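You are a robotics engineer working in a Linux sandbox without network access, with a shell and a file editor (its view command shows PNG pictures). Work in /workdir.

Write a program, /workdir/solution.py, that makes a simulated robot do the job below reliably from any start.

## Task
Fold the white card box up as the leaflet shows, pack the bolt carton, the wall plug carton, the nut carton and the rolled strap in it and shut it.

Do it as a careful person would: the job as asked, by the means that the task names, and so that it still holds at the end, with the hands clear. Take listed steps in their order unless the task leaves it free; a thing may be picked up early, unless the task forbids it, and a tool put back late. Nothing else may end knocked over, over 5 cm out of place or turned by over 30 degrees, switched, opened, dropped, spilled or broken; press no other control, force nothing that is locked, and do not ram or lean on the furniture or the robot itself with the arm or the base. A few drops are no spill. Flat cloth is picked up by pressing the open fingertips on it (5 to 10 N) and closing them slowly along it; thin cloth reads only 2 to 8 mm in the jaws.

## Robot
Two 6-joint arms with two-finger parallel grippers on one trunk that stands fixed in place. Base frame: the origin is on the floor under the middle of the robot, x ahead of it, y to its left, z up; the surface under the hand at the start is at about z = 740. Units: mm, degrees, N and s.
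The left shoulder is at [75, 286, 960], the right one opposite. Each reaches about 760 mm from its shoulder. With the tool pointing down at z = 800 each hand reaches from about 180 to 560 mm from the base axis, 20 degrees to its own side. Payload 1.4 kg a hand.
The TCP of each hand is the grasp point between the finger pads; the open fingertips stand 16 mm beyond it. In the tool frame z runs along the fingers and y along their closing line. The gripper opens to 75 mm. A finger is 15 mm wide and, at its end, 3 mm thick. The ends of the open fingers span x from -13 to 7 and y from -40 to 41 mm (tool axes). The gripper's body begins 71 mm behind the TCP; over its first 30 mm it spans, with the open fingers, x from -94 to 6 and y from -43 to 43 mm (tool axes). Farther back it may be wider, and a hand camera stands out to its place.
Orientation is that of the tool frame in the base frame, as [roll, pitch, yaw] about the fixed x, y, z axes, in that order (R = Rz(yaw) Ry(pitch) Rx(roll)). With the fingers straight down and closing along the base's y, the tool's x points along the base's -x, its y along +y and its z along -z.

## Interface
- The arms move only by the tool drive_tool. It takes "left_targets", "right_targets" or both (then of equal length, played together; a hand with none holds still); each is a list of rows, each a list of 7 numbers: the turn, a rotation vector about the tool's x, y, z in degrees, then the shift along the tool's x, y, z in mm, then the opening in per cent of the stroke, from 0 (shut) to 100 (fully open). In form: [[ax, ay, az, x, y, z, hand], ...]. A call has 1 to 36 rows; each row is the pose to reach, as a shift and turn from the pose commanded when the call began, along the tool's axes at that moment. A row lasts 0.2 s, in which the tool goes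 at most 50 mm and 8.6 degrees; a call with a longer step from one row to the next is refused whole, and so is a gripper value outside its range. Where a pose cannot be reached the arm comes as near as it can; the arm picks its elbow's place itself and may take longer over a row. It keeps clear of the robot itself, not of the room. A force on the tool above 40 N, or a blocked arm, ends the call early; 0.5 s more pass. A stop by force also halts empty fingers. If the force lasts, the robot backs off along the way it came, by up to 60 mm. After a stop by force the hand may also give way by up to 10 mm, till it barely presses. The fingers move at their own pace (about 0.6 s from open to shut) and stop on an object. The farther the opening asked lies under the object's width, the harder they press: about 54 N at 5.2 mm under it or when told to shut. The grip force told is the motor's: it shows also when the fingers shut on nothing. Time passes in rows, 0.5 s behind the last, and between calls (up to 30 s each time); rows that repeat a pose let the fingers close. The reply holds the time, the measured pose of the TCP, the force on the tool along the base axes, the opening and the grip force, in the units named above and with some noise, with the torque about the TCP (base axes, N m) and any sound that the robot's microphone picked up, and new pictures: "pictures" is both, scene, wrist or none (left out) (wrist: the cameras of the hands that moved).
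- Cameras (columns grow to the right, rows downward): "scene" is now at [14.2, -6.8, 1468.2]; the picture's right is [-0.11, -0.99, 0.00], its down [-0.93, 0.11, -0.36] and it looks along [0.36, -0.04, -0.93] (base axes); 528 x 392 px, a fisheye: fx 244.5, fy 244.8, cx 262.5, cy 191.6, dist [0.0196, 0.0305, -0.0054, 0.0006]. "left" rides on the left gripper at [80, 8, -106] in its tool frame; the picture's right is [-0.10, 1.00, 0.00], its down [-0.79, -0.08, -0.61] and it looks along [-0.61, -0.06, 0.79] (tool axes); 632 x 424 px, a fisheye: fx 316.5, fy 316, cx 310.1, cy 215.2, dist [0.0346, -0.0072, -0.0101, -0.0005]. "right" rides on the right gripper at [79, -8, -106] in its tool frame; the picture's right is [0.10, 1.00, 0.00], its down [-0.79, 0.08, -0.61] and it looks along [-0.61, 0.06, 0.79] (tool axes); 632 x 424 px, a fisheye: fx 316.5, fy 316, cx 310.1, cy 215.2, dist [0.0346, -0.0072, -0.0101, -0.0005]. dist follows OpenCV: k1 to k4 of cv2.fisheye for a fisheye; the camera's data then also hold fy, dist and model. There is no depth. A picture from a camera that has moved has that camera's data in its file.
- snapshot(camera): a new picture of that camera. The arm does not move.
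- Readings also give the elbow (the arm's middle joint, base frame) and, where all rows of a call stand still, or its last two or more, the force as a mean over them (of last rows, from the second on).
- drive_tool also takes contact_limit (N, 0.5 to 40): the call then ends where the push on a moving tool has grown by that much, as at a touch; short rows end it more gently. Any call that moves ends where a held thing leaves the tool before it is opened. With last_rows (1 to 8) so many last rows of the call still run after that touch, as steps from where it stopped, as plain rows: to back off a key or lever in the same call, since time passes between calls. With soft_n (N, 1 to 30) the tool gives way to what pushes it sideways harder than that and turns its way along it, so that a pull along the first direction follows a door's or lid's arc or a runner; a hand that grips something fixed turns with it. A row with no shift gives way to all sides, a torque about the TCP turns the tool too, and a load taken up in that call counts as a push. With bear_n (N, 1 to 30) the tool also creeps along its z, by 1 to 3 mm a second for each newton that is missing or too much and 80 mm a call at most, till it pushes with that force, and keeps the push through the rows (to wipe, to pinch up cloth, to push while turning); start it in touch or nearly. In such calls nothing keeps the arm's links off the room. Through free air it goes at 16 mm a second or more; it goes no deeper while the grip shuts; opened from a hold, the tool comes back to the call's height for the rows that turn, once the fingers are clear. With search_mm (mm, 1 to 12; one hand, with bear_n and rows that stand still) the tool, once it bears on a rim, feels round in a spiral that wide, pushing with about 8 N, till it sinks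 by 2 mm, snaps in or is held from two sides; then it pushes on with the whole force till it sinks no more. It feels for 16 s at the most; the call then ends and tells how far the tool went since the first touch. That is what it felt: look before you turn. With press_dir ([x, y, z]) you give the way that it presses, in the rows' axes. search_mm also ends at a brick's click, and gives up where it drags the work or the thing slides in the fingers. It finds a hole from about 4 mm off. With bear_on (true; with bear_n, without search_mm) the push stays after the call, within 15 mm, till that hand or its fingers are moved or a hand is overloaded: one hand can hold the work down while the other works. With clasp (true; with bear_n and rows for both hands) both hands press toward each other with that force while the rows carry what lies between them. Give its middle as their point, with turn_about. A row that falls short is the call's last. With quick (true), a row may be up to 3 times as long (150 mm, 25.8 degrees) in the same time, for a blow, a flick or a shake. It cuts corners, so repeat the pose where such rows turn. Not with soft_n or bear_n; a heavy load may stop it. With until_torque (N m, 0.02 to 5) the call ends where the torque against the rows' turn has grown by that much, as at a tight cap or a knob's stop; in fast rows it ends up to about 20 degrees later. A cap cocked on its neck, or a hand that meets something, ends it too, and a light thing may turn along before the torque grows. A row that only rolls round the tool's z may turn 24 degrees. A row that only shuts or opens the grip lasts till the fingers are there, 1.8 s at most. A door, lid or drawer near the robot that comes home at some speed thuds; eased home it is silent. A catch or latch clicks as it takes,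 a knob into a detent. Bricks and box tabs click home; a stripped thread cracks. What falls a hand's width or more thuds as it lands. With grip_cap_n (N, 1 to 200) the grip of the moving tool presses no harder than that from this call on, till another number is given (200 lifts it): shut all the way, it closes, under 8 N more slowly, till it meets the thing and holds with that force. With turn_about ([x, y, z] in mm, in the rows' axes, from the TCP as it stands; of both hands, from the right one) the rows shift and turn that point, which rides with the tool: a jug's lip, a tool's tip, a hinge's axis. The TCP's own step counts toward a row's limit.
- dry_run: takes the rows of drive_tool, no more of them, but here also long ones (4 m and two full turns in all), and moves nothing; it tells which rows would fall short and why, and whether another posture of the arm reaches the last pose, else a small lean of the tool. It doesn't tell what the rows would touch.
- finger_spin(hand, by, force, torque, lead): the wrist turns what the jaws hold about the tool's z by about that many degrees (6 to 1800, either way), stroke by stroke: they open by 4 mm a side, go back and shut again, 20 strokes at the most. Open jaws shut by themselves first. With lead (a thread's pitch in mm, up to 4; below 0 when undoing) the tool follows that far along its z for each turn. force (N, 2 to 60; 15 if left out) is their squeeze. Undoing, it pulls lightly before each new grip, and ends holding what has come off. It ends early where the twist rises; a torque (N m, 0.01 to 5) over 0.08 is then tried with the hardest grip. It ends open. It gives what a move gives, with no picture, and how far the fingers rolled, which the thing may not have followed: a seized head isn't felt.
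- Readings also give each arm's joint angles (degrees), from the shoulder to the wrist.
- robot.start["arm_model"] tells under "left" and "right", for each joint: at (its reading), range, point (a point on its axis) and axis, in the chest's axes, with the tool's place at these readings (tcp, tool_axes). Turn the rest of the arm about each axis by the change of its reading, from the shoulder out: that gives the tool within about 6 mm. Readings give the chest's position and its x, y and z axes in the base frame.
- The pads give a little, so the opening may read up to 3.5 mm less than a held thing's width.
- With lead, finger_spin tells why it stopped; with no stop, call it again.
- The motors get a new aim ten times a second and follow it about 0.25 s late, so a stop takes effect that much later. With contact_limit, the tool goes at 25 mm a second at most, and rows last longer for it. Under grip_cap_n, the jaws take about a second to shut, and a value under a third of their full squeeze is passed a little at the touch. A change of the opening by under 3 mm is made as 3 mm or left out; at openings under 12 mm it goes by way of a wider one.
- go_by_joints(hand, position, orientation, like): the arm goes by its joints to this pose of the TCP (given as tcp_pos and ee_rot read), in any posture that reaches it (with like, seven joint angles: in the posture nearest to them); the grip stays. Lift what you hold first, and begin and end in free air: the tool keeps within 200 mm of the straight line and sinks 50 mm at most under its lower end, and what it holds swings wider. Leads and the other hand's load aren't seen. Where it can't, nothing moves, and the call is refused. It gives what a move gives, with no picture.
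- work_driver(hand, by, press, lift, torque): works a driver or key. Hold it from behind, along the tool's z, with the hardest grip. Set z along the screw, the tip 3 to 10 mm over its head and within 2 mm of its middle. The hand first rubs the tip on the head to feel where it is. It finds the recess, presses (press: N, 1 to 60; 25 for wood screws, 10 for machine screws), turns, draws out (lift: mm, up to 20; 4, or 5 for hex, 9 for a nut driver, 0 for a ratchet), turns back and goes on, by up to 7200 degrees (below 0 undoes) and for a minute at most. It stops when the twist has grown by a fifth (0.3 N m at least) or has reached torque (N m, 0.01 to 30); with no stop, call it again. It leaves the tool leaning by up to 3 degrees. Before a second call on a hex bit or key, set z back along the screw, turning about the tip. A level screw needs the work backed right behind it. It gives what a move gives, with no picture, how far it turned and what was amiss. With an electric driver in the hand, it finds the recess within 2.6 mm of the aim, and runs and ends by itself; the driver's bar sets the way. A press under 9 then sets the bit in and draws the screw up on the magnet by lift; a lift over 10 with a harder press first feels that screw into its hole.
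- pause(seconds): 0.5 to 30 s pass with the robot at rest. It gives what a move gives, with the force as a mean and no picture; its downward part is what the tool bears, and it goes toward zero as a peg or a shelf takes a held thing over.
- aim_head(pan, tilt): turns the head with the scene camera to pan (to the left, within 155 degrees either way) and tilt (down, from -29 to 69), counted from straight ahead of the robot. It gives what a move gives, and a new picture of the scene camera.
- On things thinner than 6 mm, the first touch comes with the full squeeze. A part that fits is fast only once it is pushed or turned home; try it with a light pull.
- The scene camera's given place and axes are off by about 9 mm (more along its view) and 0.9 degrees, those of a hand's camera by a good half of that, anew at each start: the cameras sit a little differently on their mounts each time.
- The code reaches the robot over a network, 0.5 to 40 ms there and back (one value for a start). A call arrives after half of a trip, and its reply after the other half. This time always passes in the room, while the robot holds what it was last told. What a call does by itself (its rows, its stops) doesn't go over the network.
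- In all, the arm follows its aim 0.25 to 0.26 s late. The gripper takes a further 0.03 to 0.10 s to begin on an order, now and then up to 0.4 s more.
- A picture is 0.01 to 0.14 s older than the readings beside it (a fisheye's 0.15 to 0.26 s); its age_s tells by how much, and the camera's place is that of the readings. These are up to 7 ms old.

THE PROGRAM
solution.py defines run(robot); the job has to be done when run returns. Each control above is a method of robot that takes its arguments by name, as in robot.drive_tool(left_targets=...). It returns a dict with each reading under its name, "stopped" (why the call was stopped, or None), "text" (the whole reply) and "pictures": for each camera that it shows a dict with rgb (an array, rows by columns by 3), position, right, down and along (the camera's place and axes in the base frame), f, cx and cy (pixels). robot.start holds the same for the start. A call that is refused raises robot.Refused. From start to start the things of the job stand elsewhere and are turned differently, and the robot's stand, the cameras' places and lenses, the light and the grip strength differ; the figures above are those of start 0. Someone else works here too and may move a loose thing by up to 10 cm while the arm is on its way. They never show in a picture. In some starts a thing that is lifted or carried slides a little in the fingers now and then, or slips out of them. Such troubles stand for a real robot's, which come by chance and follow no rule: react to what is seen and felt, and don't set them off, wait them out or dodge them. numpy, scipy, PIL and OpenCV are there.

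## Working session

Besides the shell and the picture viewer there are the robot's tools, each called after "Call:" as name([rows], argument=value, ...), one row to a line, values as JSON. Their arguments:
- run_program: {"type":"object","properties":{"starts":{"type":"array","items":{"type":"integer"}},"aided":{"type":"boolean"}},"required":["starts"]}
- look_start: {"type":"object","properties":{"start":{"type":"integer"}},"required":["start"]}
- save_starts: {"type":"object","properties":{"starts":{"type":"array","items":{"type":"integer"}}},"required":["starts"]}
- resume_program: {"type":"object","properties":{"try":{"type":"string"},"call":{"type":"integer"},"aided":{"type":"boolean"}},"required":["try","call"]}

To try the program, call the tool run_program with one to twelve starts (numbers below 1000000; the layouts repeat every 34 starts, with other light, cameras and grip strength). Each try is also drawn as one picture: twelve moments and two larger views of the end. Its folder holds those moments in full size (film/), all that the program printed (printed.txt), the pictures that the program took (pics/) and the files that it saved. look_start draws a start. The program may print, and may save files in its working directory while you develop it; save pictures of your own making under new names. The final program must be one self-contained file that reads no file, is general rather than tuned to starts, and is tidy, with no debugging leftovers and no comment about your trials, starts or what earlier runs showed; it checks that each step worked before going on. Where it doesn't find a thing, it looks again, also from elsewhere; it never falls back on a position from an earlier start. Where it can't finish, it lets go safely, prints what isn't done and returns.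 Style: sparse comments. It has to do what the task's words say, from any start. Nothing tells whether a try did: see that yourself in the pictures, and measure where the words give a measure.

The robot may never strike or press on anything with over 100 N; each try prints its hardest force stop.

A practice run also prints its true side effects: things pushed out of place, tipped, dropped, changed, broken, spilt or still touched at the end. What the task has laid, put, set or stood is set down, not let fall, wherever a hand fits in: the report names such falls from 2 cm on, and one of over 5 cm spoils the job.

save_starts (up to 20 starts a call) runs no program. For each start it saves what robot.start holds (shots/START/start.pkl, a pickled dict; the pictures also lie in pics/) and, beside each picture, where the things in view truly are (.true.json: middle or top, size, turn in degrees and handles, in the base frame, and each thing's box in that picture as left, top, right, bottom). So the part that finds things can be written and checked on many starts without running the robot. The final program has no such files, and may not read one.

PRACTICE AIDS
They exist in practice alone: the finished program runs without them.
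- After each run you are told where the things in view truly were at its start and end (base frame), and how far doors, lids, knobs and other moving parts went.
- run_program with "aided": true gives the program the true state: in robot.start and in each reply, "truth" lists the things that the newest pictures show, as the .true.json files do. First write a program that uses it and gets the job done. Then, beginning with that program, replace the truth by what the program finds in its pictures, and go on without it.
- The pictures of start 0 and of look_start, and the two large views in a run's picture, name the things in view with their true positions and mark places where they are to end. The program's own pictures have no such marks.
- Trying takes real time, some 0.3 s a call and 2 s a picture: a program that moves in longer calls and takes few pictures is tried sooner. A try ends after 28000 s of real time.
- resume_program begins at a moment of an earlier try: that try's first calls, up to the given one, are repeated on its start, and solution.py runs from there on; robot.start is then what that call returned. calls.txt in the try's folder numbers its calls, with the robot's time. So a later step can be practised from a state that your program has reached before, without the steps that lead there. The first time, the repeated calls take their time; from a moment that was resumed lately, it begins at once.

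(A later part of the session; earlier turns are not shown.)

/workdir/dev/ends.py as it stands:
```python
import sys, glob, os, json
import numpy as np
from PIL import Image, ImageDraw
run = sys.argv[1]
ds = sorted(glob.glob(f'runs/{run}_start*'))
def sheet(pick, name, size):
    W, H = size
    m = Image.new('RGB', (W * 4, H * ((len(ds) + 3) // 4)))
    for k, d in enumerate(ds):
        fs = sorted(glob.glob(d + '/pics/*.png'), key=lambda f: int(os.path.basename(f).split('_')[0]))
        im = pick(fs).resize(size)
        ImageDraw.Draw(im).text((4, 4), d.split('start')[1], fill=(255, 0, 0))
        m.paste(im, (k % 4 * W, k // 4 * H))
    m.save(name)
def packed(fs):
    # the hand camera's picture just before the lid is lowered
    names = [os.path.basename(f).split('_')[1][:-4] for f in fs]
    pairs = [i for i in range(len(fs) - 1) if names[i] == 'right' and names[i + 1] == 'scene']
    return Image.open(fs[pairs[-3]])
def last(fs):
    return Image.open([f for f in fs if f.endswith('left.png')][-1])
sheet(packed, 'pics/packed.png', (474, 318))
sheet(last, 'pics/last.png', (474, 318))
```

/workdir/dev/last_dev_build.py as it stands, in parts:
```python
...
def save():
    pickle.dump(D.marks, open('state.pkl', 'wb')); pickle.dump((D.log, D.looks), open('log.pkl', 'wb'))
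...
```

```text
truly, at the end (base frame, mm): wax pad middle [380.0, -488.0, 750.0], turned -90.0 degrees; wax tin lid middle [420.0, -560.0, 746.0], turned -90.0 degrees; wax tin middle [420.0, -415.0, 761.0], turned -90.0 degrees; white card box back wall middle [406.0, 240.0, 768.0], turned to 88.1 degrees (shut 90.0, open 0.0); duster middle [620.0, -496.0, 762.0], its own corners [[696.0, -574.0, 741.0], [727.0, -462.0, 743.0], [573.0, -438.0, 741.0], [548.0, -629.0, 741.0]], 28% lying open; white card box left lid wing middle [315.0, 158.0, 774.0], turned to 88.0 degrees (shut 90.0, open 0.0); white card box lid middle [412.0, 169.0, 794.0], turned to 92.5 degrees (shut 90.0, open 0.0); white card box left side middle [311.0, 154.0, 768.0], turned to 89.3 degrees (shut 90.0, open 0.0); fittings board middle [547.0, -250.0, 746.0], turned -99.0 degrees; white card box right side middle [514.0, 172.0, 768.0], turned to 89.3 degrees (shut 90.0, open 0.0)
truly, parts that move: white card box left side turns from 90 (shut) to 0 (open) degrees: 0 at the start, 0 to 134.6 on the way, 89.3 at the end; white card box left front ear turns from 90 (shut) to 0 (open) degrees: -0 at the start, -0.8 to 151.6 on the way, 89.6 at the end; white card box left back ear turns from 90 (shut) to 0 (open) degrees: 0 at the start, -0.8 to 151.9 on the way, 89.6 at the end; white card box front wall turns from 90 (shut) to 0 (open) degrees: -0 at the start, -6 to 90.5 on the way, 89.5 at the end; white card box wall top turns from 90 (shut) to 0 (open) degrees: -0 at the start, -0.2 to 97.1 on the way, 86.1 at the end; white card box inner wall turns from 90 (shut) to 0 (open) degrees: -0 at the start, -0.1 to 109.5 on the way, 93.1 at the end; white card box left lid wing turns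 from 90 (shut) to 0 (open) degrees: 0 at the start, 0 to 145 on the way, 88 at the end; white card box lid flap turns from 90 (shut) to 0 (open) degrees: 0 at the start, -13.7 to 107.4 on the way, 87.4 at the end

start 464: the program ran to its end; ended at 849 s after 391 calls; force stops 0; side effects: none; picture: runs/112_start464/film.png
truly, at the start (base frame, mm): white card box middle [442.0, 207.0, 741.0], turned -7.0 degrees; bolt carton middle [435.0, -95.0, 763.0], turned 71.0 degrees; white card box inside top [442.0, 209.0, 743.0], turned -7.0 degrees; wall plug carton middle [511.0, -101.0, 763.0], turned 71.0 degrees; nut carton middle [562.0, -172.0, 763.0], turned 71.0 degrees; rolled strap middle [644.0, -121.0, 763.0], turned 71.0 degrees; wax tin lid middle [370.0, -460.0, 746.0], turned -90.0 degrees; wax pad middle [330.0, -388.0, 750.0], turned -90.0 degrees; white card box left front ear middle [302.0, 121.0, 741.0], turned to -0.0 degrees (shut 90.0, open 0.0); white card box left side middle [315.0, 223.0, 741.0], turned to 0.0 degrees (shut 90.0, open 0.0); white card box front wall middle [429.0, 105.0, 741.0], turned to -0.0 degrees (shut 90.0, open 0.0); white card box wall top middle [426.0, 75.0, 741.0], turned to -0.0 degrees (shut 90.0, open 0.0); white card box inner wall middle [422.0, 46.0, 741.0], turned to -0.0 degrees (shut 90.0, open 0.0); wax tin middle [370.0, -315.0, 761.0], turned -90.0 degrees; white card box left back ear middle [327.0, 325.0, 741.0], turned to 0.0 degrees (shut 90.0, open 0.0); duster middle [570.0, -396.0, 762.0], its own corners [[646.0, -474.0, 741.0], [677.0, -362.0, 743.0], [523.0, -338.0, 741.0], [498.0, -529.0, 741.0]], 28% lying open
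truly, at the end (base frame, mm): wax tin lid middle [370.0, -460.0, 746.0], turned -90.0 degrees; wax pad middle [330.0, -388.0, 750.0], turned -90.0 degrees; wax tin middle [370.0, -315.0, 761.0], turned -90.0 degrees; white card box back wall middle [405.0, 245.0, 768.0], turned to 87.9 degrees (shut 90.0, open 0.0); duster middle [570.0, -396.0, 762.0], its own corners [[646.0, -474.0, 741.0], [677.0, -362.0, 743.0], [523.0, -338.0, 741.0], [498.0, -529.0, 741.0]], 28% lying open; white card box left lid wing middle [314.0, 163.0, 773.0], turned to 88.0 degrees (shut 90.0, open 0.0); white card box lid middle [411.0, 175.0, 794.0], turned to 92.7 degrees (shut 90.0, open 0.0); white card box left side middle [310.0, 159.0, 768.0], turned to 89.4 degrees (shut 90.0, open 0.0); white card box right side middle [513.0, 177.0, 768.0], turned to 89.4 degrees (shut 90.0, open 0.0)
truly, parts that move: white card box left front ear turns from 90 (shut) to 0 (open) degrees: -0 at the start, -9.6 to 151.5 on the way, 89.6 at the end; white card box left side turns from 90 (shut) to 0 (open) degrees: 0 at the start, 0 to 139.3 on the way, 89.4 at the end; white card box front wall turns from 90 (shut) to 0 (open) degrees: -0 at the start, -3.9 to 90.4 on the way, 89.5 at the end; white card box wall top turns from 90 (shut) to 0 (open) degrees: -0 at the start, -0.2 to 97.2 on the way, 86.1 at the end; white card box inner wall turns from 90 (shut) to 0 (open) degrees: -0 at the start, -1.6 to 109.7 on the way, 93.1 at the end; white card box left back ear turns from 90 (shut) to 0 (open) degrees: 0 at the start, -9.6 to 153 on the way, 89.8 at the end; white card box left lid wing turns from 90 (shut) to 0 (open) degrees: 0 at the start, 0 to 144.9 on the way, 88 at the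 end; white card box lid flap turns from 90 (shut) to 0 (open) degrees: 0 at the start, -11.9 to 107.4 on the way, 87.1 at the end

start 467: the program ran to its end; ended at 844 s after 392 calls; force stops 0; side effects: none; picture: runs/112_start467/film.png
truly, at the start (base frame, mm): white card box middle [475.0, 208.0, 741.0], turned 3.0 degrees; bolt carton middle [412.0, -141.0, 763.0], turned 97.0 degrees; white card box inside top [475.0, 210.0, 743.0], turned 3.0 degrees; wall plug carton middle [482.0, -113.0, 763.0], turned 97.0 degrees; nut carton middle [560.0, -153.0, 763.0], turned 97.0 degrees; rolled strap middle [611.0, -71.0, 763.0], turned 97.0 degrees; wax tin lid middle [420.0, -460.0, 746.0], turned -90.0 degrees; wax pad middle [380.0, -388.0, 750.0], turned -90.0 degrees; white card box left front ear middle [351.0, 100.0, 741.0], turned to -0.0 degrees (shut 90.0, open 0.0); white card box left side middle [347.0, 202.0, 741.0], turned to 0.0 degrees (shut 90.0, open 0.0); wax tin middle [420.0, -315.0, 761.0], turned -90.0 degrees; white card box left back ear middle [342.0, 305.0, 741.0], turned to 0.0 degrees (shut 90.0, open 0.0); white card box front wall middle [479.0, 105.0, 741.0], turned to -0.0 degrees (shut 90.0, open 0.0); white card box wall top middle [480.0, 75.0, 741.0], turned to -0.0 degrees (shut 90.0, open 0.0); white card box inner wall middle [482.0, 46.0, 741.0], turned to 0.0 degrees (shut 90.0, open 0.0); white card box back wall middle [470.0, 311.0, 741.0], turned to -0.0 degrees (shut 90.0, open 0.0)
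truly, at the end (base frame, mm): wax tin lid middle [420.0, -460.0, 746.0], turned -90.0 degrees; wax pad middle [380.0, -388.0, 750.0], turned -90.0 degrees; wax tin middle [420.0, -315.0, 761.0], turned -90.0 degrees; white card box back wall middle [409.0, 238.0, 768.0], turned to 88.3 degrees (shut 90.0, open 0.0); white card box left lid wing middle [319.0, 156.0, 772.0], turned to 88.0 degrees (shut 90.0, open 0.0); duster middle [620.0, -396.0, 762.0], its own corners [[696.0, -474.0, 741.0], [727.0, -362.0, 743.0], [573.0, -338.0, 741.0], [548.0, -529.0, 741.0]], 28% lying open; white card box lid middle [416.0, 168.0, 792.0], turned to 93.4 degrees (shut 90.0, open 0.0); white card box left side middle [315.0, 152.0, 768.0], turned to 89.5 degrees (shut 90.0, open 0.0); white card box right side middle [518.0, 170.0, 768.0], turned to 89.5 degrees (shut 90.0, open 0.0)
truly, parts that move: white card box left front ear turns from 90 (shut) to 0 (open) degrees: -0 at the start, -5 to 151.8 on the way, 89.6 at the end; white card box left side turns from 90 (shut) to 0 (open) degrees: 0 at the start, 0 to 137.1 on the way, 89.5 at the end; white card box left back ear turns from 90 (shut) to 0 (open) degrees: 0 at the start, -5 to 151.8 on the way, 90.4 at the end; white card box front wall turns from 90 (shut) to 0 (open) degrees: -0 at the start, -3.7 to 90.5 on the way, 89.5 at the end; white card box wall top turns from 90 (shut) to 0 (open) degrees: -0 at the start, -0.3 to 96.9 on the way, 85.3 at the end; white card box inner wall turns from 90 (shut) to 0 (open) degrees: 0 at the start, -1.6 to 109.3 on the way, 93.9 at the end; white card box back wall turns from 90 (shut) to 0 (open) degrees: -0 at the start, -1.3 to 90.5 on the way, 88.3 at the end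; white card box left lid wing turns from 90 (shut) to 0 (open) degrees: 0 at the start, 0 to 144.4 on the way, 88 at the end

start 469: the program ran to its end; ended at 917 s after 427 calls; force stops 0; side effects: none; picture: runs/112_start469/film.png
truly, at the start (base frame, mm): white card box middle [509.0, 89.0, 741.0], turned 15.0 degrees; bolt carton middle [707.0, -224.0, 763.0], turned -81.0 degrees; white card box inside top [509.0, 90.0, 743.0], turned 15.0 degrees; wall plug carton middle [638.0, -255.0, 763.0], turned -81.0 degrees; nut carton middle [559.0, -216.0, 763.0], turned -81.0 degrees; rolled strap middle [510.0, -300.0, 763.0], turned -81.0 degrees; white card box left back ear middle [359.0, 154.0, 741.0], turned to 0.0 degrees (shut 90.0, open 0.0); white card box left side middle [386.0, 55.0, 741.0], turned to 0.0 degrees (shut 90.0, open 0.0); white card box left front ear middle [413.0, -44.0, 741.0], turned to -0.0 degrees (shut 90.0, open 0.0); white card box left lid wing middle [343.0, 255.0, 741.0], turned to 0.0 degrees (shut 90.0, open 0.0); wax tin middle [470.0, -415.0, 761.0], turned -90.0 degrees; white card box back wall middle [482.0, 188.0, 741.0], turned to -0.0 degrees (shut 90.0, open 0.0); wax pad middle [430.0, -488.0, 750.0], turned -90.0 degrees; fittings board middle [603.0, -240.0, 746.0], turned -81.0 degrees; white card box inner wall middle [552.0, -68.0, 741.0], turned to -0.0 degrees (shut 90.0, open 0.0); white card box lid middle [457.0, 283.0, 741.0], turned to -0.0 degrees (shut 90.0, open 0.0)
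truly, at the end (base frame, mm): wax pad middle [430.0, -488.0, 750.0], turned -90.0 degrees; wax tin lid middle [470.0, -560.0, 746.0], turned -90.0 degrees; wax tin middle [470.0, -415.0, 761.0], turned -90.0 degrees; white card box back wall middle [461.0, 247.0, 768.0], turned to 89.0 degrees (shut 90.0, open 0.0); white card box left lid wing middle [368.0, 167.0, 772.0], turned to 88.0 degrees (shut 90.0, open 0.0); white card box left side middle [364.0, 163.0, 768.0], turned to 89.5 degrees (shut 90.0, open 0.0); white card box lid middle [465.0, 176.0, 792.0], turned to 92.7 degrees (shut 90.0, open 0.0); duster middle [670.0, -496.0, 762.0], its own corners [[746.0, -574.0, 741.0], [777.0, -462.0, 743.0], [623.0, -438.0, 741.0], [598.0, -629.0, 741.0]], 28% lying open
truly, parts that move: white card box left back ear turns from 90 (shut) to 0 (open) degrees: 0 at the start, -7.8 to 151.5 on the way, 90.5 at the end; white card box left side turns from 90 (shut) to 0 (open) degrees: 0 at the start, 0 to 138.5 on the way, 89.5 at the end; white card box left front ear turns from 90 (shut) to 0 (open) degrees: -0 at the start, -7.9 to 151.7 on the way, 89.6 at the end; white card box left lid wing turns from 90 (shut) to 0 (open) degrees: 0 at the start, 0 to 145.7 on the way, 88 at the end; white card box back wall turns from 90 (shut) to 0 (open) degrees: -0 at the start, -1.4 to 90.5 on the way, 89 at the end; white card box inner wall turns from 90 (shut) to 0 (open) degrees: -0 at the start, -1.6 to 109.3 on the way, 93.1 at the end; white card box lid turns from 90 (shut) to 0 (open) degrees: -0 at the start, -2 to 92.7 on the way, 92.7 at the end; white card box lid flap turns from 90 (shut) to 0 (open) degrees: 0 at the start, -11.8 to 110 on the way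, 87.3 at the end

start 470: the program ran to its end; ended at 875 s after 403 calls; force stops 0; side effects: none; picture: runs/112_start470/film.png
truly, at the start (base frame, mm): white card box middle [488.0, 113.0, 741.0], turned 12.0 degrees; bolt carton middle [652.0, -263.0, 763.0], turned -101.0 degrees; white card box inside top [488.0, 115.0, 743.0], turned 12.0 degrees; wall plug carton middle [577.0, -269.0, 763.0], turned -101.0 degrees; nut carton middle [515.0, -206.0, 763.0], turned -101.0 degrees; rolled strap middle [441.0, -268.0, 763.0], turned -101.0 degrees; white card box left side middle [363.0, 87.0, 741.0], turned to -0.0 degrees (shut 90.0, open 0.0); white card box left back ear middle [342.0, 188.0, 741.0], turned to 0.0 degrees (shut 90.0, open 0.0); white card box left front ear middle [384.0, -13.0, 741.0], turned to -0.0 degrees (shut 90.0, open 0.0); white card box back wall middle [467.0, 214.0, 741.0], turned to -0.0 degrees (shut 90.0, open 0.0); white card box left lid wing middle [332.0, 290.0, 741.0], turned to 0.0 degrees (shut 90.0, open 0.0); white card box front wall middle [509.0, 12.0, 741.0], turned to -0.0 degrees (shut 90.0, open 0.0); white card box wall top middle [515.0, -17.0, 741.0], turned to -0.0 degrees (shut 90.0, open 0.0); wax pad middle [430.0, -488.0, 750.0], turned -90.0 degrees; white card box inner wall middle [521.0, -46.0, 741.0], turned to -0.0 degrees (shut 90.0, open 0.0); white card box lid middle [447.0, 310.0, 741.0], turned to -0.0 degrees (shut 90.0, open 0.0)
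truly, at the end (base frame, mm): wax pad middle [430.0, -488.0, 750.0], turned -90.0 degrees; wax tin lid middle [470.0, -560.0, 746.0], turned -90.0 degrees; wax tin middle [470.0, -415.0, 761.0], turned -90.0 degrees; white card box back wall middle [458.0, 254.0, 768.0], turned to 88.5 degrees (shut 90.0, open 0.0); white card box left lid wing middle [364.0, 175.0, 772.0], turned to 88.0 degrees (shut 90.0, open 0.0); white card box left side middle [361.0, 171.0, 768.0], turned to 89.5 degrees (shut 90.0, open 0.0); duster middle [670.0, -496.0, 762.0], its own corners [[746.0, -574.0, 741.0], [777.0, -462.0, 743.0], [623.0, -438.0, 741.0], [598.0, -629.0, 741.0]], 28% lying open; white card box lid middle [462.0, 183.0, 793.0], turned to 92.9 degrees (shut 90.0, open 0.0); fittings board middle [549.0, -243.0, 746.0], turned -101.0 degrees
truly, parts that move: white card box left side turns from 90 (shut) to 0 (open) degrees: -0 at the start, -0 to 139.7 on the way, 89.5 at the end; white card box left back ear turns from 90 (shut) to 0 (open) degrees: 0 at the start, -10.5 to 152.1 on the way, 90.5 at the end; white card box left front ear turns from 90 (shut) to 0 (open) degrees: -0 at the start, -10.5 to 151.6 on the way, 89.6 at the end; white card box back wall turns from 90 (shut) to 0 (open) degrees: -0 at the start, -1.3 to 90.5 on the way, 88.5 at the end; white card box left lid wing turns from 90 (shut) to 0 (open) degrees: 0 at the start, 0 to 146 on the way, 88 at the end; white card box front wall turns from 90 (shut) to 0 (open) degrees: -0 at the start, -3.9 to 90.5 on the way, 89.5 at the end; white card box wall top turns from 90 (shut) to 0 (open) degrees: -0 at the start, -0.1 to 94.6 on the way, 84.5 at the end; white card box inner wall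 turns from 90 (shut) to 0 (open) degrees: -0 at the start, -1.6 to 109.8 on the way, 94.7 at the end

start 473: the program ran to its end; ended at 876 s after 416 calls; force stops 1, the hardest at 40 N; side effects: none; picture: runs/112_start473/film.png
truly, at the start (base frame, mm): white card box middle [496.0, 131.0, 741.0], turned -3.0 degrees; bolt carton middle [371.0, -146.0, 763.0], turned 76.0 degrees; white card box inside top [496.0, 133.0, 743.0], turned -3.0 degrees; wall plug carton middle [447.0, -144.0, 763.0], turned 76.0 degrees; nut carton middle [505.0, -210.0, 763.0], turned 76.0 degrees; rolled strap middle [582.0, -152.0, 763.0], turned 76.0 degrees; fittings board middle [473.0, -172.0, 746.0], turned 76.0 degrees; wax tin middle [420.0, -365.0, 761.0], turned -90.0 degrees; white card box left side middle [368.0, 138.0, 741.0], turned to 0.0 degrees (shut 90.0, open 0.0); white card box left front ear middle [362.0, 36.0, 741.0], turned to -0.0 degrees (shut 90.0, open 0.0); white card box left back ear middle [374.0, 241.0, 741.0], turned to 0.0 degrees (shut 90.0, open 0.0); white card box inner wall middle [487.0, -31.0, 741.0], turned to -0.0 degrees (shut 90.0, open 0.0); wax pad middle [380.0, -438.0, 750.0], turned -90.0 degrees; white card box wall top middle [488.0, -2.0, 741.0], turned to -0.0 degrees (shut 90.0, open 0.0); white card box front wall middle [490.0, 28.0, 741.0], turned to -0.0 degrees (shut 90.0, open 0.0); white card box left lid wing middle [391.0, 342.0, 741.0], turned to 0.0 degrees (shut 90.0, open 0.0)
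truly, at the end (base frame, mm): wax pad middle [380.0, -438.0, 750.0], turned -90.0 degrees; wax tin lid middle [420.0, -510.0, 746.0], turned -90.0 degrees; wax tin middle [420.0, -365.0, 761.0], turned -90.0 degrees; white card box back wall middle [411.0, 239.0, 768.0], turned to 89.1 degrees (shut 90.0, open 0.0); white card box left lid wing middle [319.0, 158.0, 773.0], turned to 88.0 degrees (shut 90.0, open 0.0); white card box lid middle [416.0, 168.0, 794.0], turned to 91.6 degrees (shut 90.0, open 0.0); duster middle [620.0, -446.0, 762.0], its own corners [[696.0, -524.0, 741.0], [727.0, -412.0, 743.0], [573.0, -388.0, 741.0], [548.0, -579.0, 741.0]], 28% lying open; white card box left side middle [315.0, 155.0, 768.0], turned to 89.3 degrees (shut 90.0, open 0.0); white card box right side middle [518.0, 170.0, 768.0], turned to 89.3 degrees (shut 90.0, open 0.0); fittings board middle [473.0, -172.0, 746.0], turned 76.0 degrees
truly, parts that move: white card box left side turns from 90 (shut) to 0 (open) degrees: 0 at the start, 0 to 140.2 on the way, 89.3 at the end; white card box left front ear turns from 90 (shut) to 0 (open) degrees: -0 at the start, -11.6 to 151.6 on the way, 89.6 at the end; white card box left back ear turns from 90 (shut) to 0 (open) degrees: 0 at the start, -11.6 to 151.8 on the way, 90.3 at the end; white card box inner wall turns from 90 (shut) to 0 (open) degrees: -0 at the start, -1.4 to 109.3 on the way, 94.4 at the end; white card box wall top turns from 90 (shut) to 0 (open) degrees: -0 at the start, -0.2 to 96.7 on the way, 84.8 at the end; white card box front wall turns from 90 (shut) to 0 (open) degrees: -0 at the start, -3.6 to 90.5 on the way, 89.5 at the end; white card box left lid wing turns from 90 (shut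) to 0 (open) degrees: 0 at the start, 0 to 145.3 on the way, 88 at the end; white card box lid flap turns from 90 (shut) to 0 (open) degrees: 0 at the start, -13.8 to 107.8 on the way, 88.4 at the end
```

```bash
cd /workdir && for d in runs/112_*; do echo -n "$(basename $d):$(wc -c < $d/printed.txt) "; done; echo; python3 dev/ends.py 112; python3 - <<'EOF'
from PIL import Image
a,b=Image.open('pics/packed.png'),Image.open('pics/last.png')
m=Image.new('RGB',(a.width,a.height*2)); m.paste(a,(0,0)); m.paste(b,(0,a.height)); m.resize((1500,int(1500*m.height/m.width))).save('pics/both.png')
EOF
awk '{print $4}' runs/112_start458/calls.txt | sort | uniq -c; grep -v -E "drive_tool$|snapshot$|pause$" runs/112_start458/calls.txt | head -20 | cut -c1-200
```

```text
112_start443:0 112_start446:0 112_start449:0 112_start452:0 112_start455:0 112_start458:0 112_start461:0 112_start464:0 112_start467:0 112_start469:0 112_start470:0 112_start473:0 
      1 aim_head
    325 drive_tool
      3 go_by_joints
     29 pause
    145 snapshot
3 8.4 s aim_head
438 934.6 s go_by_joints
450 954.8 s go_by_joints
473 1001.2 s go_by_joints
```

View /workdir/pics/both.png

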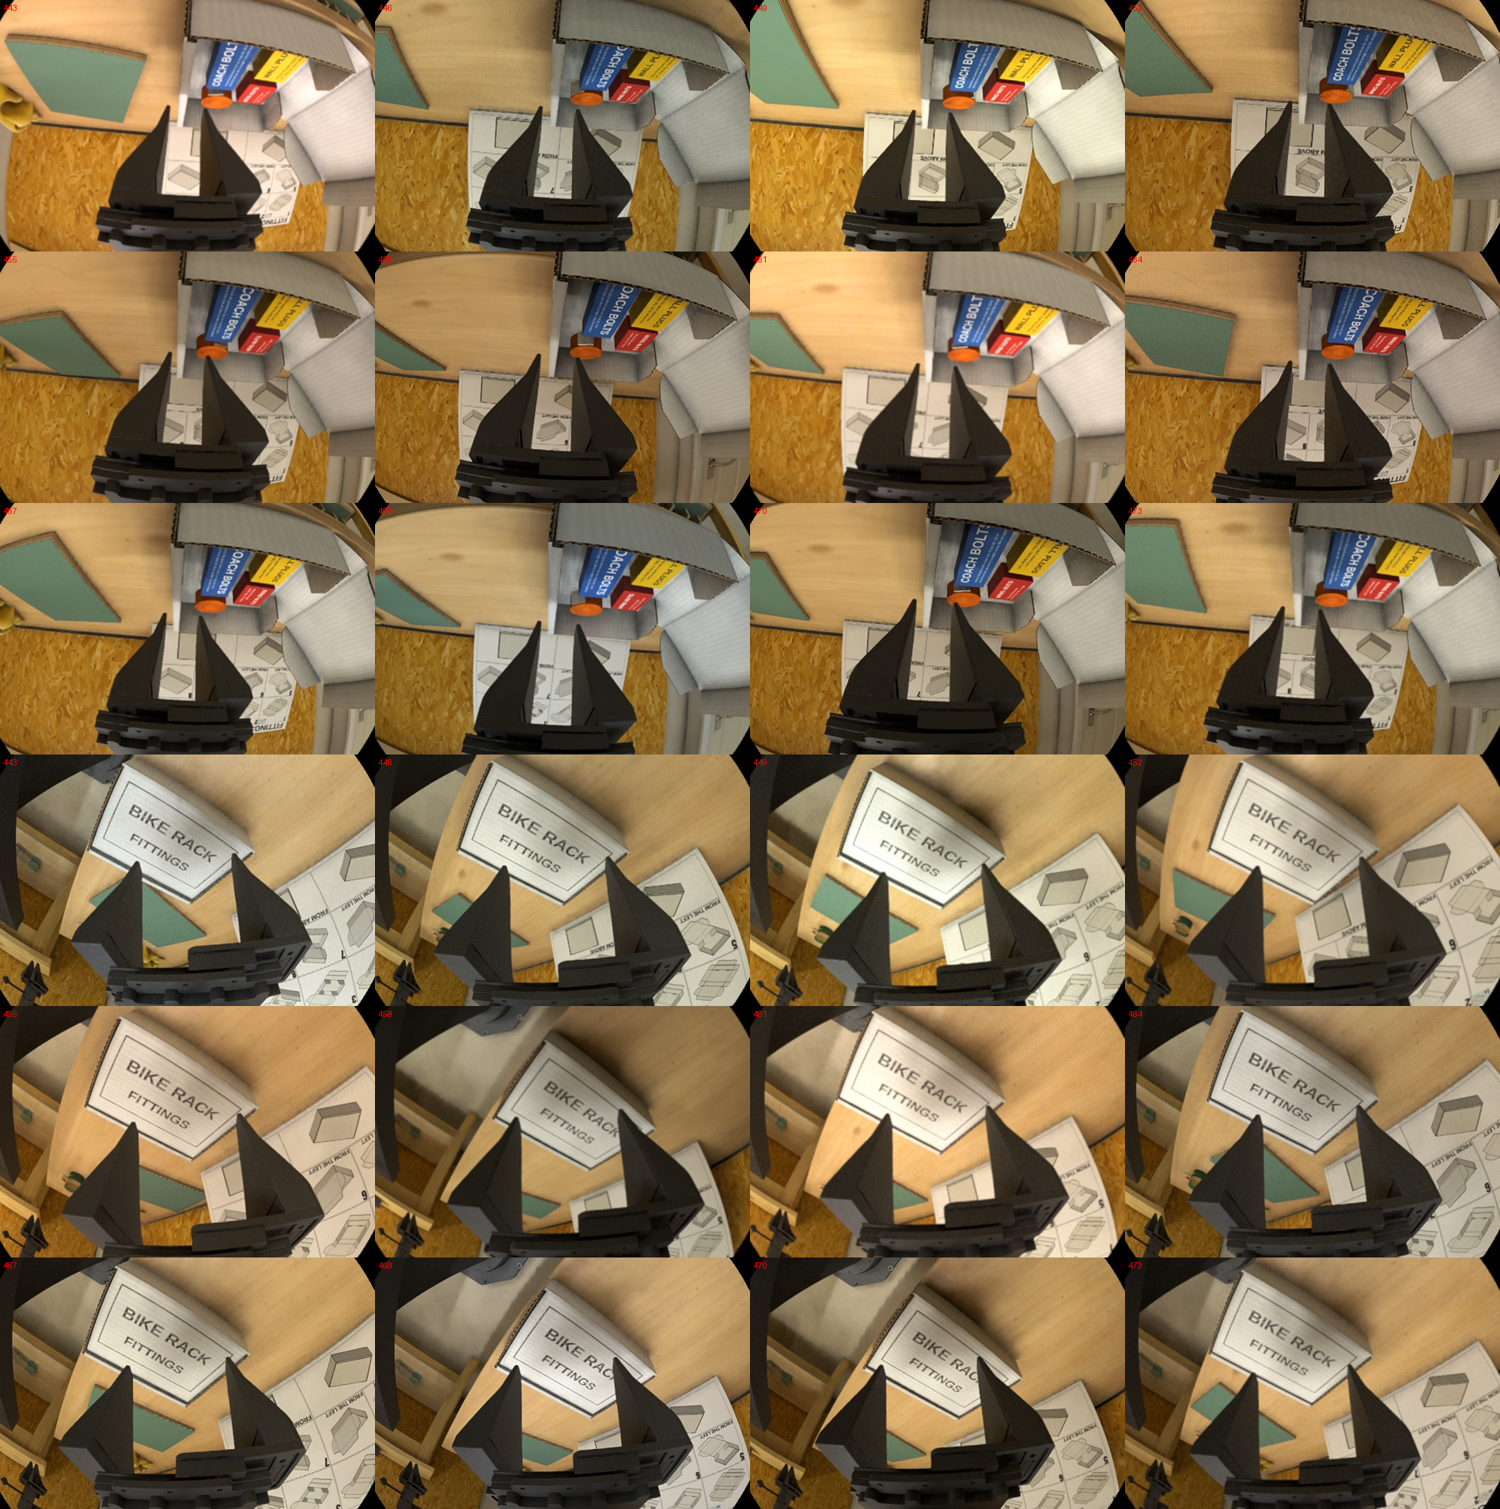

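View /workdir/runs/112_start458/film.png

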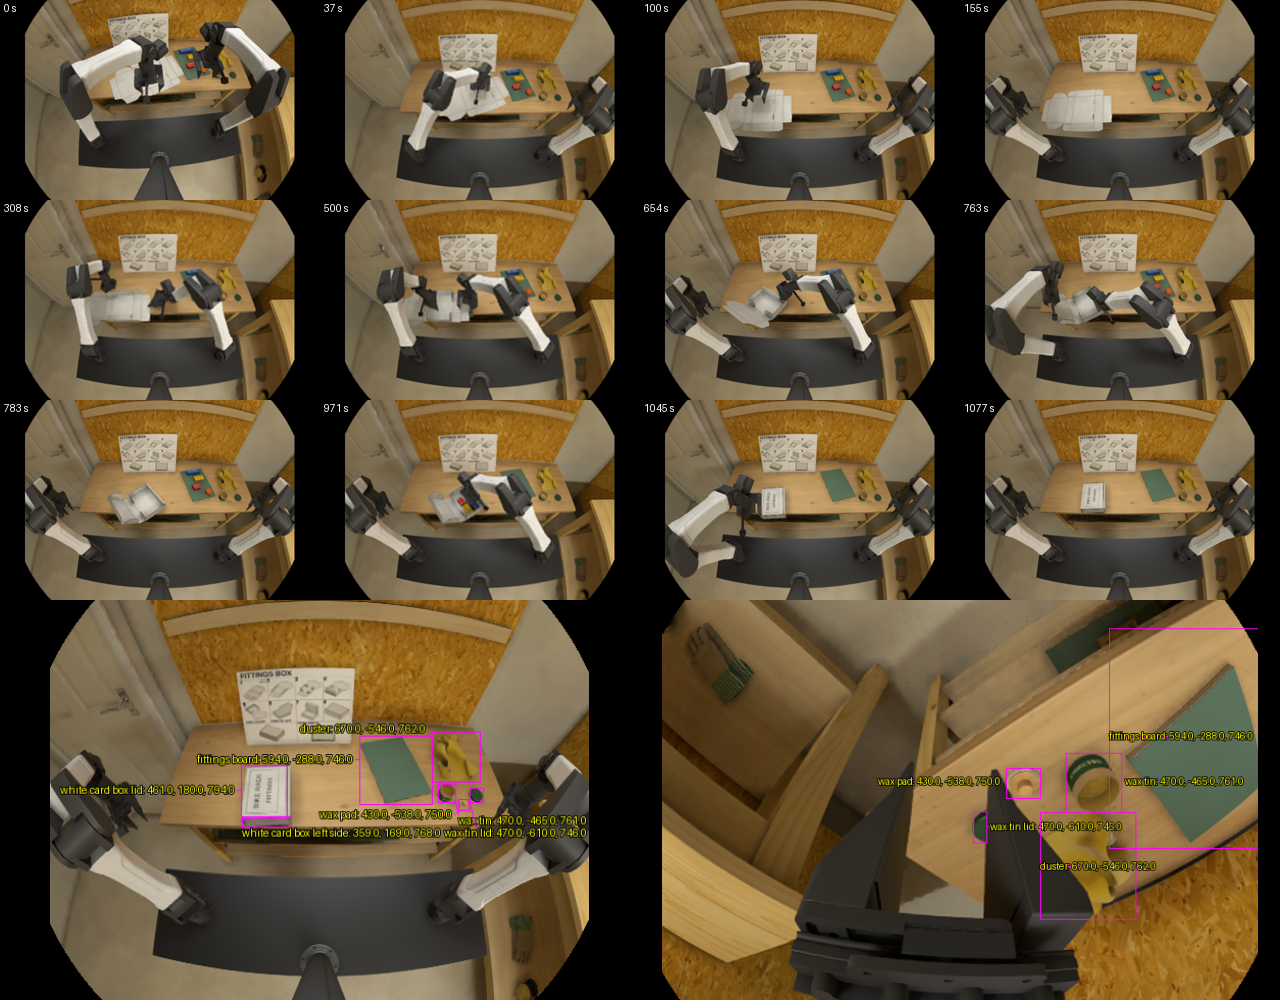

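```bash
cd /workdir && md5sum solution.py && python3 -c "
import random; random.seed(5)
print([34*random.randrange(3000,29000)+l for l in (2,5,8,11,14,17,20,23,26,29,32,16)])"
```

```text
be183403ca8d4752c3b001bc5c037a73  solution.py
[795976, 386585, 928412, 501443, 871230, 926313, 828430, 692535, 134326, 620767, 966516, 379456]
```

Call:
run_program(starts=[795976,386585,928412,501443,871230,926313,828430,692535,134326,620767,966516,379456], aided=false)

```text
start 795976: the program ran to its end; ended at 855 s after 393 calls; force stops 0; side effects: none; picture: runs/113_start795976/film.png
truly, at the start (base frame, mm): white card box middle [378.0, 232.0, 741.0], turned 1.0 degrees; bolt carton middle [556.0, -107.0, 763.0], turned -96.0 degrees; white card box inside top [378.0, 234.0, 743.0], turned 1.0 degrees; wall plug carton middle [481.0, -118.0, 763.0], turned -96.0 degrees; nut carton middle [415.0, -61.0, 763.0], turned -96.0 degrees; rolled strap middle [346.0, -128.0, 763.0], turned -96.0 degrees; wax tin lid middle [370.0, -410.0, 746.0], turned -90.0 degrees; wax pad middle [330.0, -338.0, 750.0], turned -90.0 degrees; white card box left front ear middle [251.0, 127.0, 741.0], turned to -0.0 degrees (shut 90.0, open 0.0); white card box left side middle [249.0, 230.0, 741.0], turned to -0.0 degrees (shut 90.0, open 0.0); white card box front wall middle [379.0, 129.0, 741.0], turned to -0.0 degrees (shut 90.0, open 0.0); white card box wall top middle [380.0, 99.0, 741.0], turned to -0.0 degrees (shut 90.0, open 0.0); white card box inner wall middle [380.0, 69.0, 741.0], turned to -0.0 degrees (shut 90.0, open 0.0); wax tin middle [370.0, -265.0, 761.0], turned -90.0 degrees; white card box left back ear middle [248.0, 332.0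, 741.0], turned to 0.0 degrees (shut 90.0, open 0.0); white card box back wall middle [376.0, 335.0, 741.0], turned to -0.0 degrees (shut 90.0, open 0.0)
truly, at the end (base frame, mm): wax tin lid middle [370.0, -410.0, 746.0], turned -90.0 degrees; wax pad middle [330.0, -338.0, 750.0], turned -90.0 degrees; wax tin middle [370.0, -265.0, 761.0], turned -90.0 degrees; white card box back wall middle [418.0, 236.0, 768.0], turned to 88.7 degrees (shut 90.0, open 0.0); white card box left lid wing middle [325.0, 157.0, 773.0], turned to 88.0 degrees (shut 90.0, open 0.0); white card box lid middle [422.0, 165.0, 793.0], turned to 92.6 degrees (shut 90.0, open 0.0); white card box left side middle [321.0, 153.0, 768.0], turned to 89.4 degrees (shut 90.0, open 0.0); duster middle [570.0, -346.0, 762.0], its own corners [[646.0, -424.0, 741.0], [677.0, -311.0, 743.0], [523.0, -288.0, 741.0], [499.0, -478.0, 741.0]], 28% lying open; fittings box leaflet middle [680.0, 295.0, 883.0], turned -89.0 degrees; white card box right side middle [524.0, 165.0, 768.0], turned to 89.4 degrees (shut 90.0, open 0.0)
truly, parts that move: white card box left front ear turns from 90 (shut) to 0 (open) degrees: -0 at the start, -11.7 to 151.3 on the way, 89.6 at the end; white card box left side turns from 90 (shut) to 0 (open) degrees: -0 at the start, -0 to 140.3 on the way, 89.4 at the end; white card box front wall turns from 90 (shut) to 0 (open) degrees: -0 at the start, -4.8 to 90.4 on the way, 89.5 at the end; white card box wall top turns from 90 (shut) to 0 (open) degrees: -0 at the start, -0.2 to 96.9 on the way, 85.7 at the end; white card box inner wall turns from 90 (shut) to 0 (open) degrees: -0 at the start, -0.3 to 109.3 on the way, 93.5 at the end; white card box left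 back ear turns from 90 (shut) to 0 (open) degrees: 0 at the start, -11.7 to 152 on the way, 90.6 at the end; white card box back wall turns from 90 (shut) to 0 (open) degrees: -0 at the start, -1.4 to 90.5 on the way, 88.7 at the end; white card box left lid wing turns from 90 (shut) to 0 (open) degrees: 0 at the start, 0 to 144.5 on the way, 88 at the end

start 386585: the program ran to its end; ended at 1184 s after 622 calls; force stops 0; side effects: none; picture: runs/113_start386585/film.png
truly, at the start (base frame, mm): white card box middle [474.0, 98.0, 741.0], turned 15.0 degrees; bolt carton middle [614.0, -214.0, 763.0], turned -92.0 degrees; white card box inside top [473.0, 99.0, 743.0], turned 15.0 degrees; wall plug carton middle [540.0, -232.0, 763.0], turned -92.0 degrees; nut carton middle [470.0, -179.0, 763.0], turned -92.0 degrees; rolled strap middle [406.0, -252.0, 763.0], turned -92.0 degrees; white card box left side middle [350.0, 64.0, 741.0], turned to 0.0 degrees (shut 90.0, open 0.0); white card box left back ear middle [323.0, 163.0, 741.0], turned to 0.0 degrees (shut 90.0, open 0.0); white card box left front ear middle [378.0, -35.0, 741.0], turned to -0.0 degrees (shut 90.0, open 0.0); fittings board middle [509.0, -211.0, 746.0], turned -92.0 degrees; wax tin middle [420.0, -365.0, 761.0], turned -90.0 degrees; white card box inner wall middle [517.0, -59.0, 741.0], turned to -0.0 degrees (shut 90.0, open 0.0); white card box left lid wing middle [307.0, 264.0, 741.0], turned to 0.0 degrees (shut 90.0, open 0.0); white card box back wall middle [447.0, 197.0, 741.0], turned to -0.0 degrees (shut 90.0, open 0.0); white card box wall top middle [509.0, -31.0, 741.0], turned to -0.0 degrees (shut 90.0, open 0.0); white card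 box front wall middle [501.0, -2.0, 741.0], turned to -0.0 degrees (shut 90.0, open 0.0)
truly, at the end (base frame, mm): wax pad middle [380.0, -438.0, 750.0], turned -90.0 degrees; wax tin lid middle [420.0, -510.0, 746.0], turned -90.0 degrees; wax tin middle [420.0, -365.0, 761.0], turned -90.0 degrees; white card box back wall middle [405.0, 243.0, 768.0], turned to 87.7 degrees (shut 90.0, open 0.0); duster middle [620.0, -446.0, 762.0], its own corners [[696.0, -524.0, 741.0], [727.0, -412.0, 743.0], [573.0, -388.0, 741.0], [548.0, -579.0, 741.0]], 28% lying open; white card box left lid wing middle [314.0, 162.0, 773.0], turned to 88.0 degrees (shut 90.0, open 0.0); white card box lid middle [411.0, 173.0, 793.0], turned to 93.5 degrees (shut 90.0, open 0.0); white card box left side middle [310.0, 157.0, 768.0], turned to 89.5 degrees (shut 90.0, open 0.0); fittings board middle [509.0, -210.0, 746.0], turned -92.0 degrees; white card box right side middle [513.0, 175.0, 768.0], turned to 89.5 degrees (shut 90.0, open 0.0)
truly, parts that move: white card box left side turns from 90 (shut) to 0 (open) degrees: 0 at the start, 0 to 140 on the way, 89.5 at the end; white card box left back ear turns from 90 (shut) to 0 (open) degrees: 0 at the start, -11 to 152.2 on the way, 89.7 at the end; white card box left front ear turns from 90 (shut) to 0 (open) degrees: -0 at the start, -11 to 151.8 on the way, 89.6 at the end; white card box inner wall turns from 90 (shut) to 0 (open) degrees: -0 at the start, -0.1 to 109.8 on the way, 94.8 at the end; white card box left lid wing turns from 90 (shut) to 0 (open) degrees: 0 at the start, 0 to 144.7 on the way, 88 at the end; white card box back wall turns from 90 (shut) to 0 (open) degrees: -0 at the start, -1.3 to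 90.5 on the way, 87.7 at the end; white card box wall top turns from 90 (shut) to 0 (open) degrees: -0 at the start, -0.1 to 97 on the way, 84.4 at the end; white card box front wall turns from 90 (shut) to 0 (open) degrees: -0 at the start, -4.1 to 90.5 on the way, 89.5 at the end

start 928412: the program ran to its end; ended at 1082 s after 580 calls; force stops 0; side effects: none; picture: runs/113_start928412/film.png
truly, at the start (base frame, mm): white card box middle [430.0, 139.0, 741.0], turned 2.0 degrees; bolt carton middle [522.0, -155.0, 763.0], turned 106.0 degrees; white card box inside top [430.0, 141.0, 743.0], turned 2.0 degrees; wall plug carton middle [586.0, -115.0, 763.0], turned 106.0 degrees; nut carton middle [669.0, -143.0, 763.0], turned 106.0 degrees; rolled strap middle [707.0, -54.0, 763.0], turned 106.0 degrees; white card box left side middle [302.0, 134.0, 741.0], turned to -0.0 degrees (shut 90.0, open 0.0); white card box left front ear middle [306.0, 31.0, 741.0], turned to -0.0 degrees (shut 90.0, open 0.0); white card box left back ear middle [298.0, 236.0, 741.0], turned to 0.0 degrees (shut 90.0, open 0.0); wax pad middle [380.0, -388.0, 750.0], turned -90.0 degrees; wax tin lid middle [420.0, -460.0, 746.0], turned -90.0 degrees; white card box front wall middle [434.0, 36.0, 741.0], turned to -0.0 degrees (shut 90.0, open 0.0); white card box back wall middle [426.0, 242.0, 741.0], turned to -0.0 degrees (shut 90.0, open 0.0); white card box wall top middle [436.0, 6.0, 741.0], turned to -0.0 degrees (shut 90.0, open 0.0); white card box inner wall middle [437.0, -23.0, 741.0], turned to -0.0 degrees (shut 90.0, open 0.0); wax tin middle [420.0, -315.0, 761.0], turned -90.0 degrees
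truly, at the end (base frame, mm): wax tin lid middle [420.0, -460.0, 746.0], turned -90.0 degrees; wax pad middle [380.0, -388.0, 750.0], turned -90.0 degrees; wax tin middle [420.0, -315.0, 761.0], turned -90.0 degrees; white card box back wall middle [402.0, 253.0, 768.0], turned to 88.7 degrees (shut 90.0, open 0.0); duster middle [620.0, -396.0, 762.0], its own corners [[696.0, -474.0, 741.0], [727.0, -362.0, 743.0], [573.0, -338.0, 741.0], [548.0, -529.0, 741.0]], 28% lying open; white card box left lid wing middle [314.0, 169.0, 773.0], turned to 88.0 degrees (shut 90.0, open 0.0); white card box lid middle [411.0, 183.0, 794.0], turned to 91.9 degrees (shut 90.0, open 0.0); white card box left side middle [310.0, 165.0, 768.0], turned to 89.3 degrees (shut 90.0, open 0.0); white card box right side middle [512.0, 188.0, 768.0], turned to 89.3 degrees (shut 90.0, open 0.0)
truly, parts that move: white card box left side turns from 90 (shut) to 0 (open) degrees: -0 at the start, -0 to 137 on the way, 89.3 at the end; white card box left front ear turns from 90 (shut) to 0 (open) degrees: -0 at the start, -4.9 to 151.8 on the way, 89.6 at the end; white card box left back ear turns from 90 (shut) to 0 (open) degrees: 0 at the start, -4.9 to 152.5 on the way, 91 at the end; white card box front wall turns from 90 (shut) to 0 (open) degrees: -0 at the start, -4 to 90.5 on the way, 89.5 at the end; white card box back wall turns from 90 (shut) to 0 (open) degrees: -0 at the start, -1.3 to 90.5 on the way, 88.7 at the end; white card box wall top turns from 90 (shut) to 0 (open) degrees: -0 at the start, -0.1 to 97.1 on the way, 84.6 at the end; white card box inner wall turns from 90 (shut) to 0 (open) degrees: -0 at the start, -0.1 to 110.2 on the way, 94.6 at the end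; white card box lid flap turns from 90 (shut) to 0 (open) degrees: 0 at the start, -11 to 117.5 on the way, 88 at the end

start 501443: the program ran to its end; ended at 832 s after 389 calls; force stops 0; side effects: none; picture: runs/113_start501443/film.png
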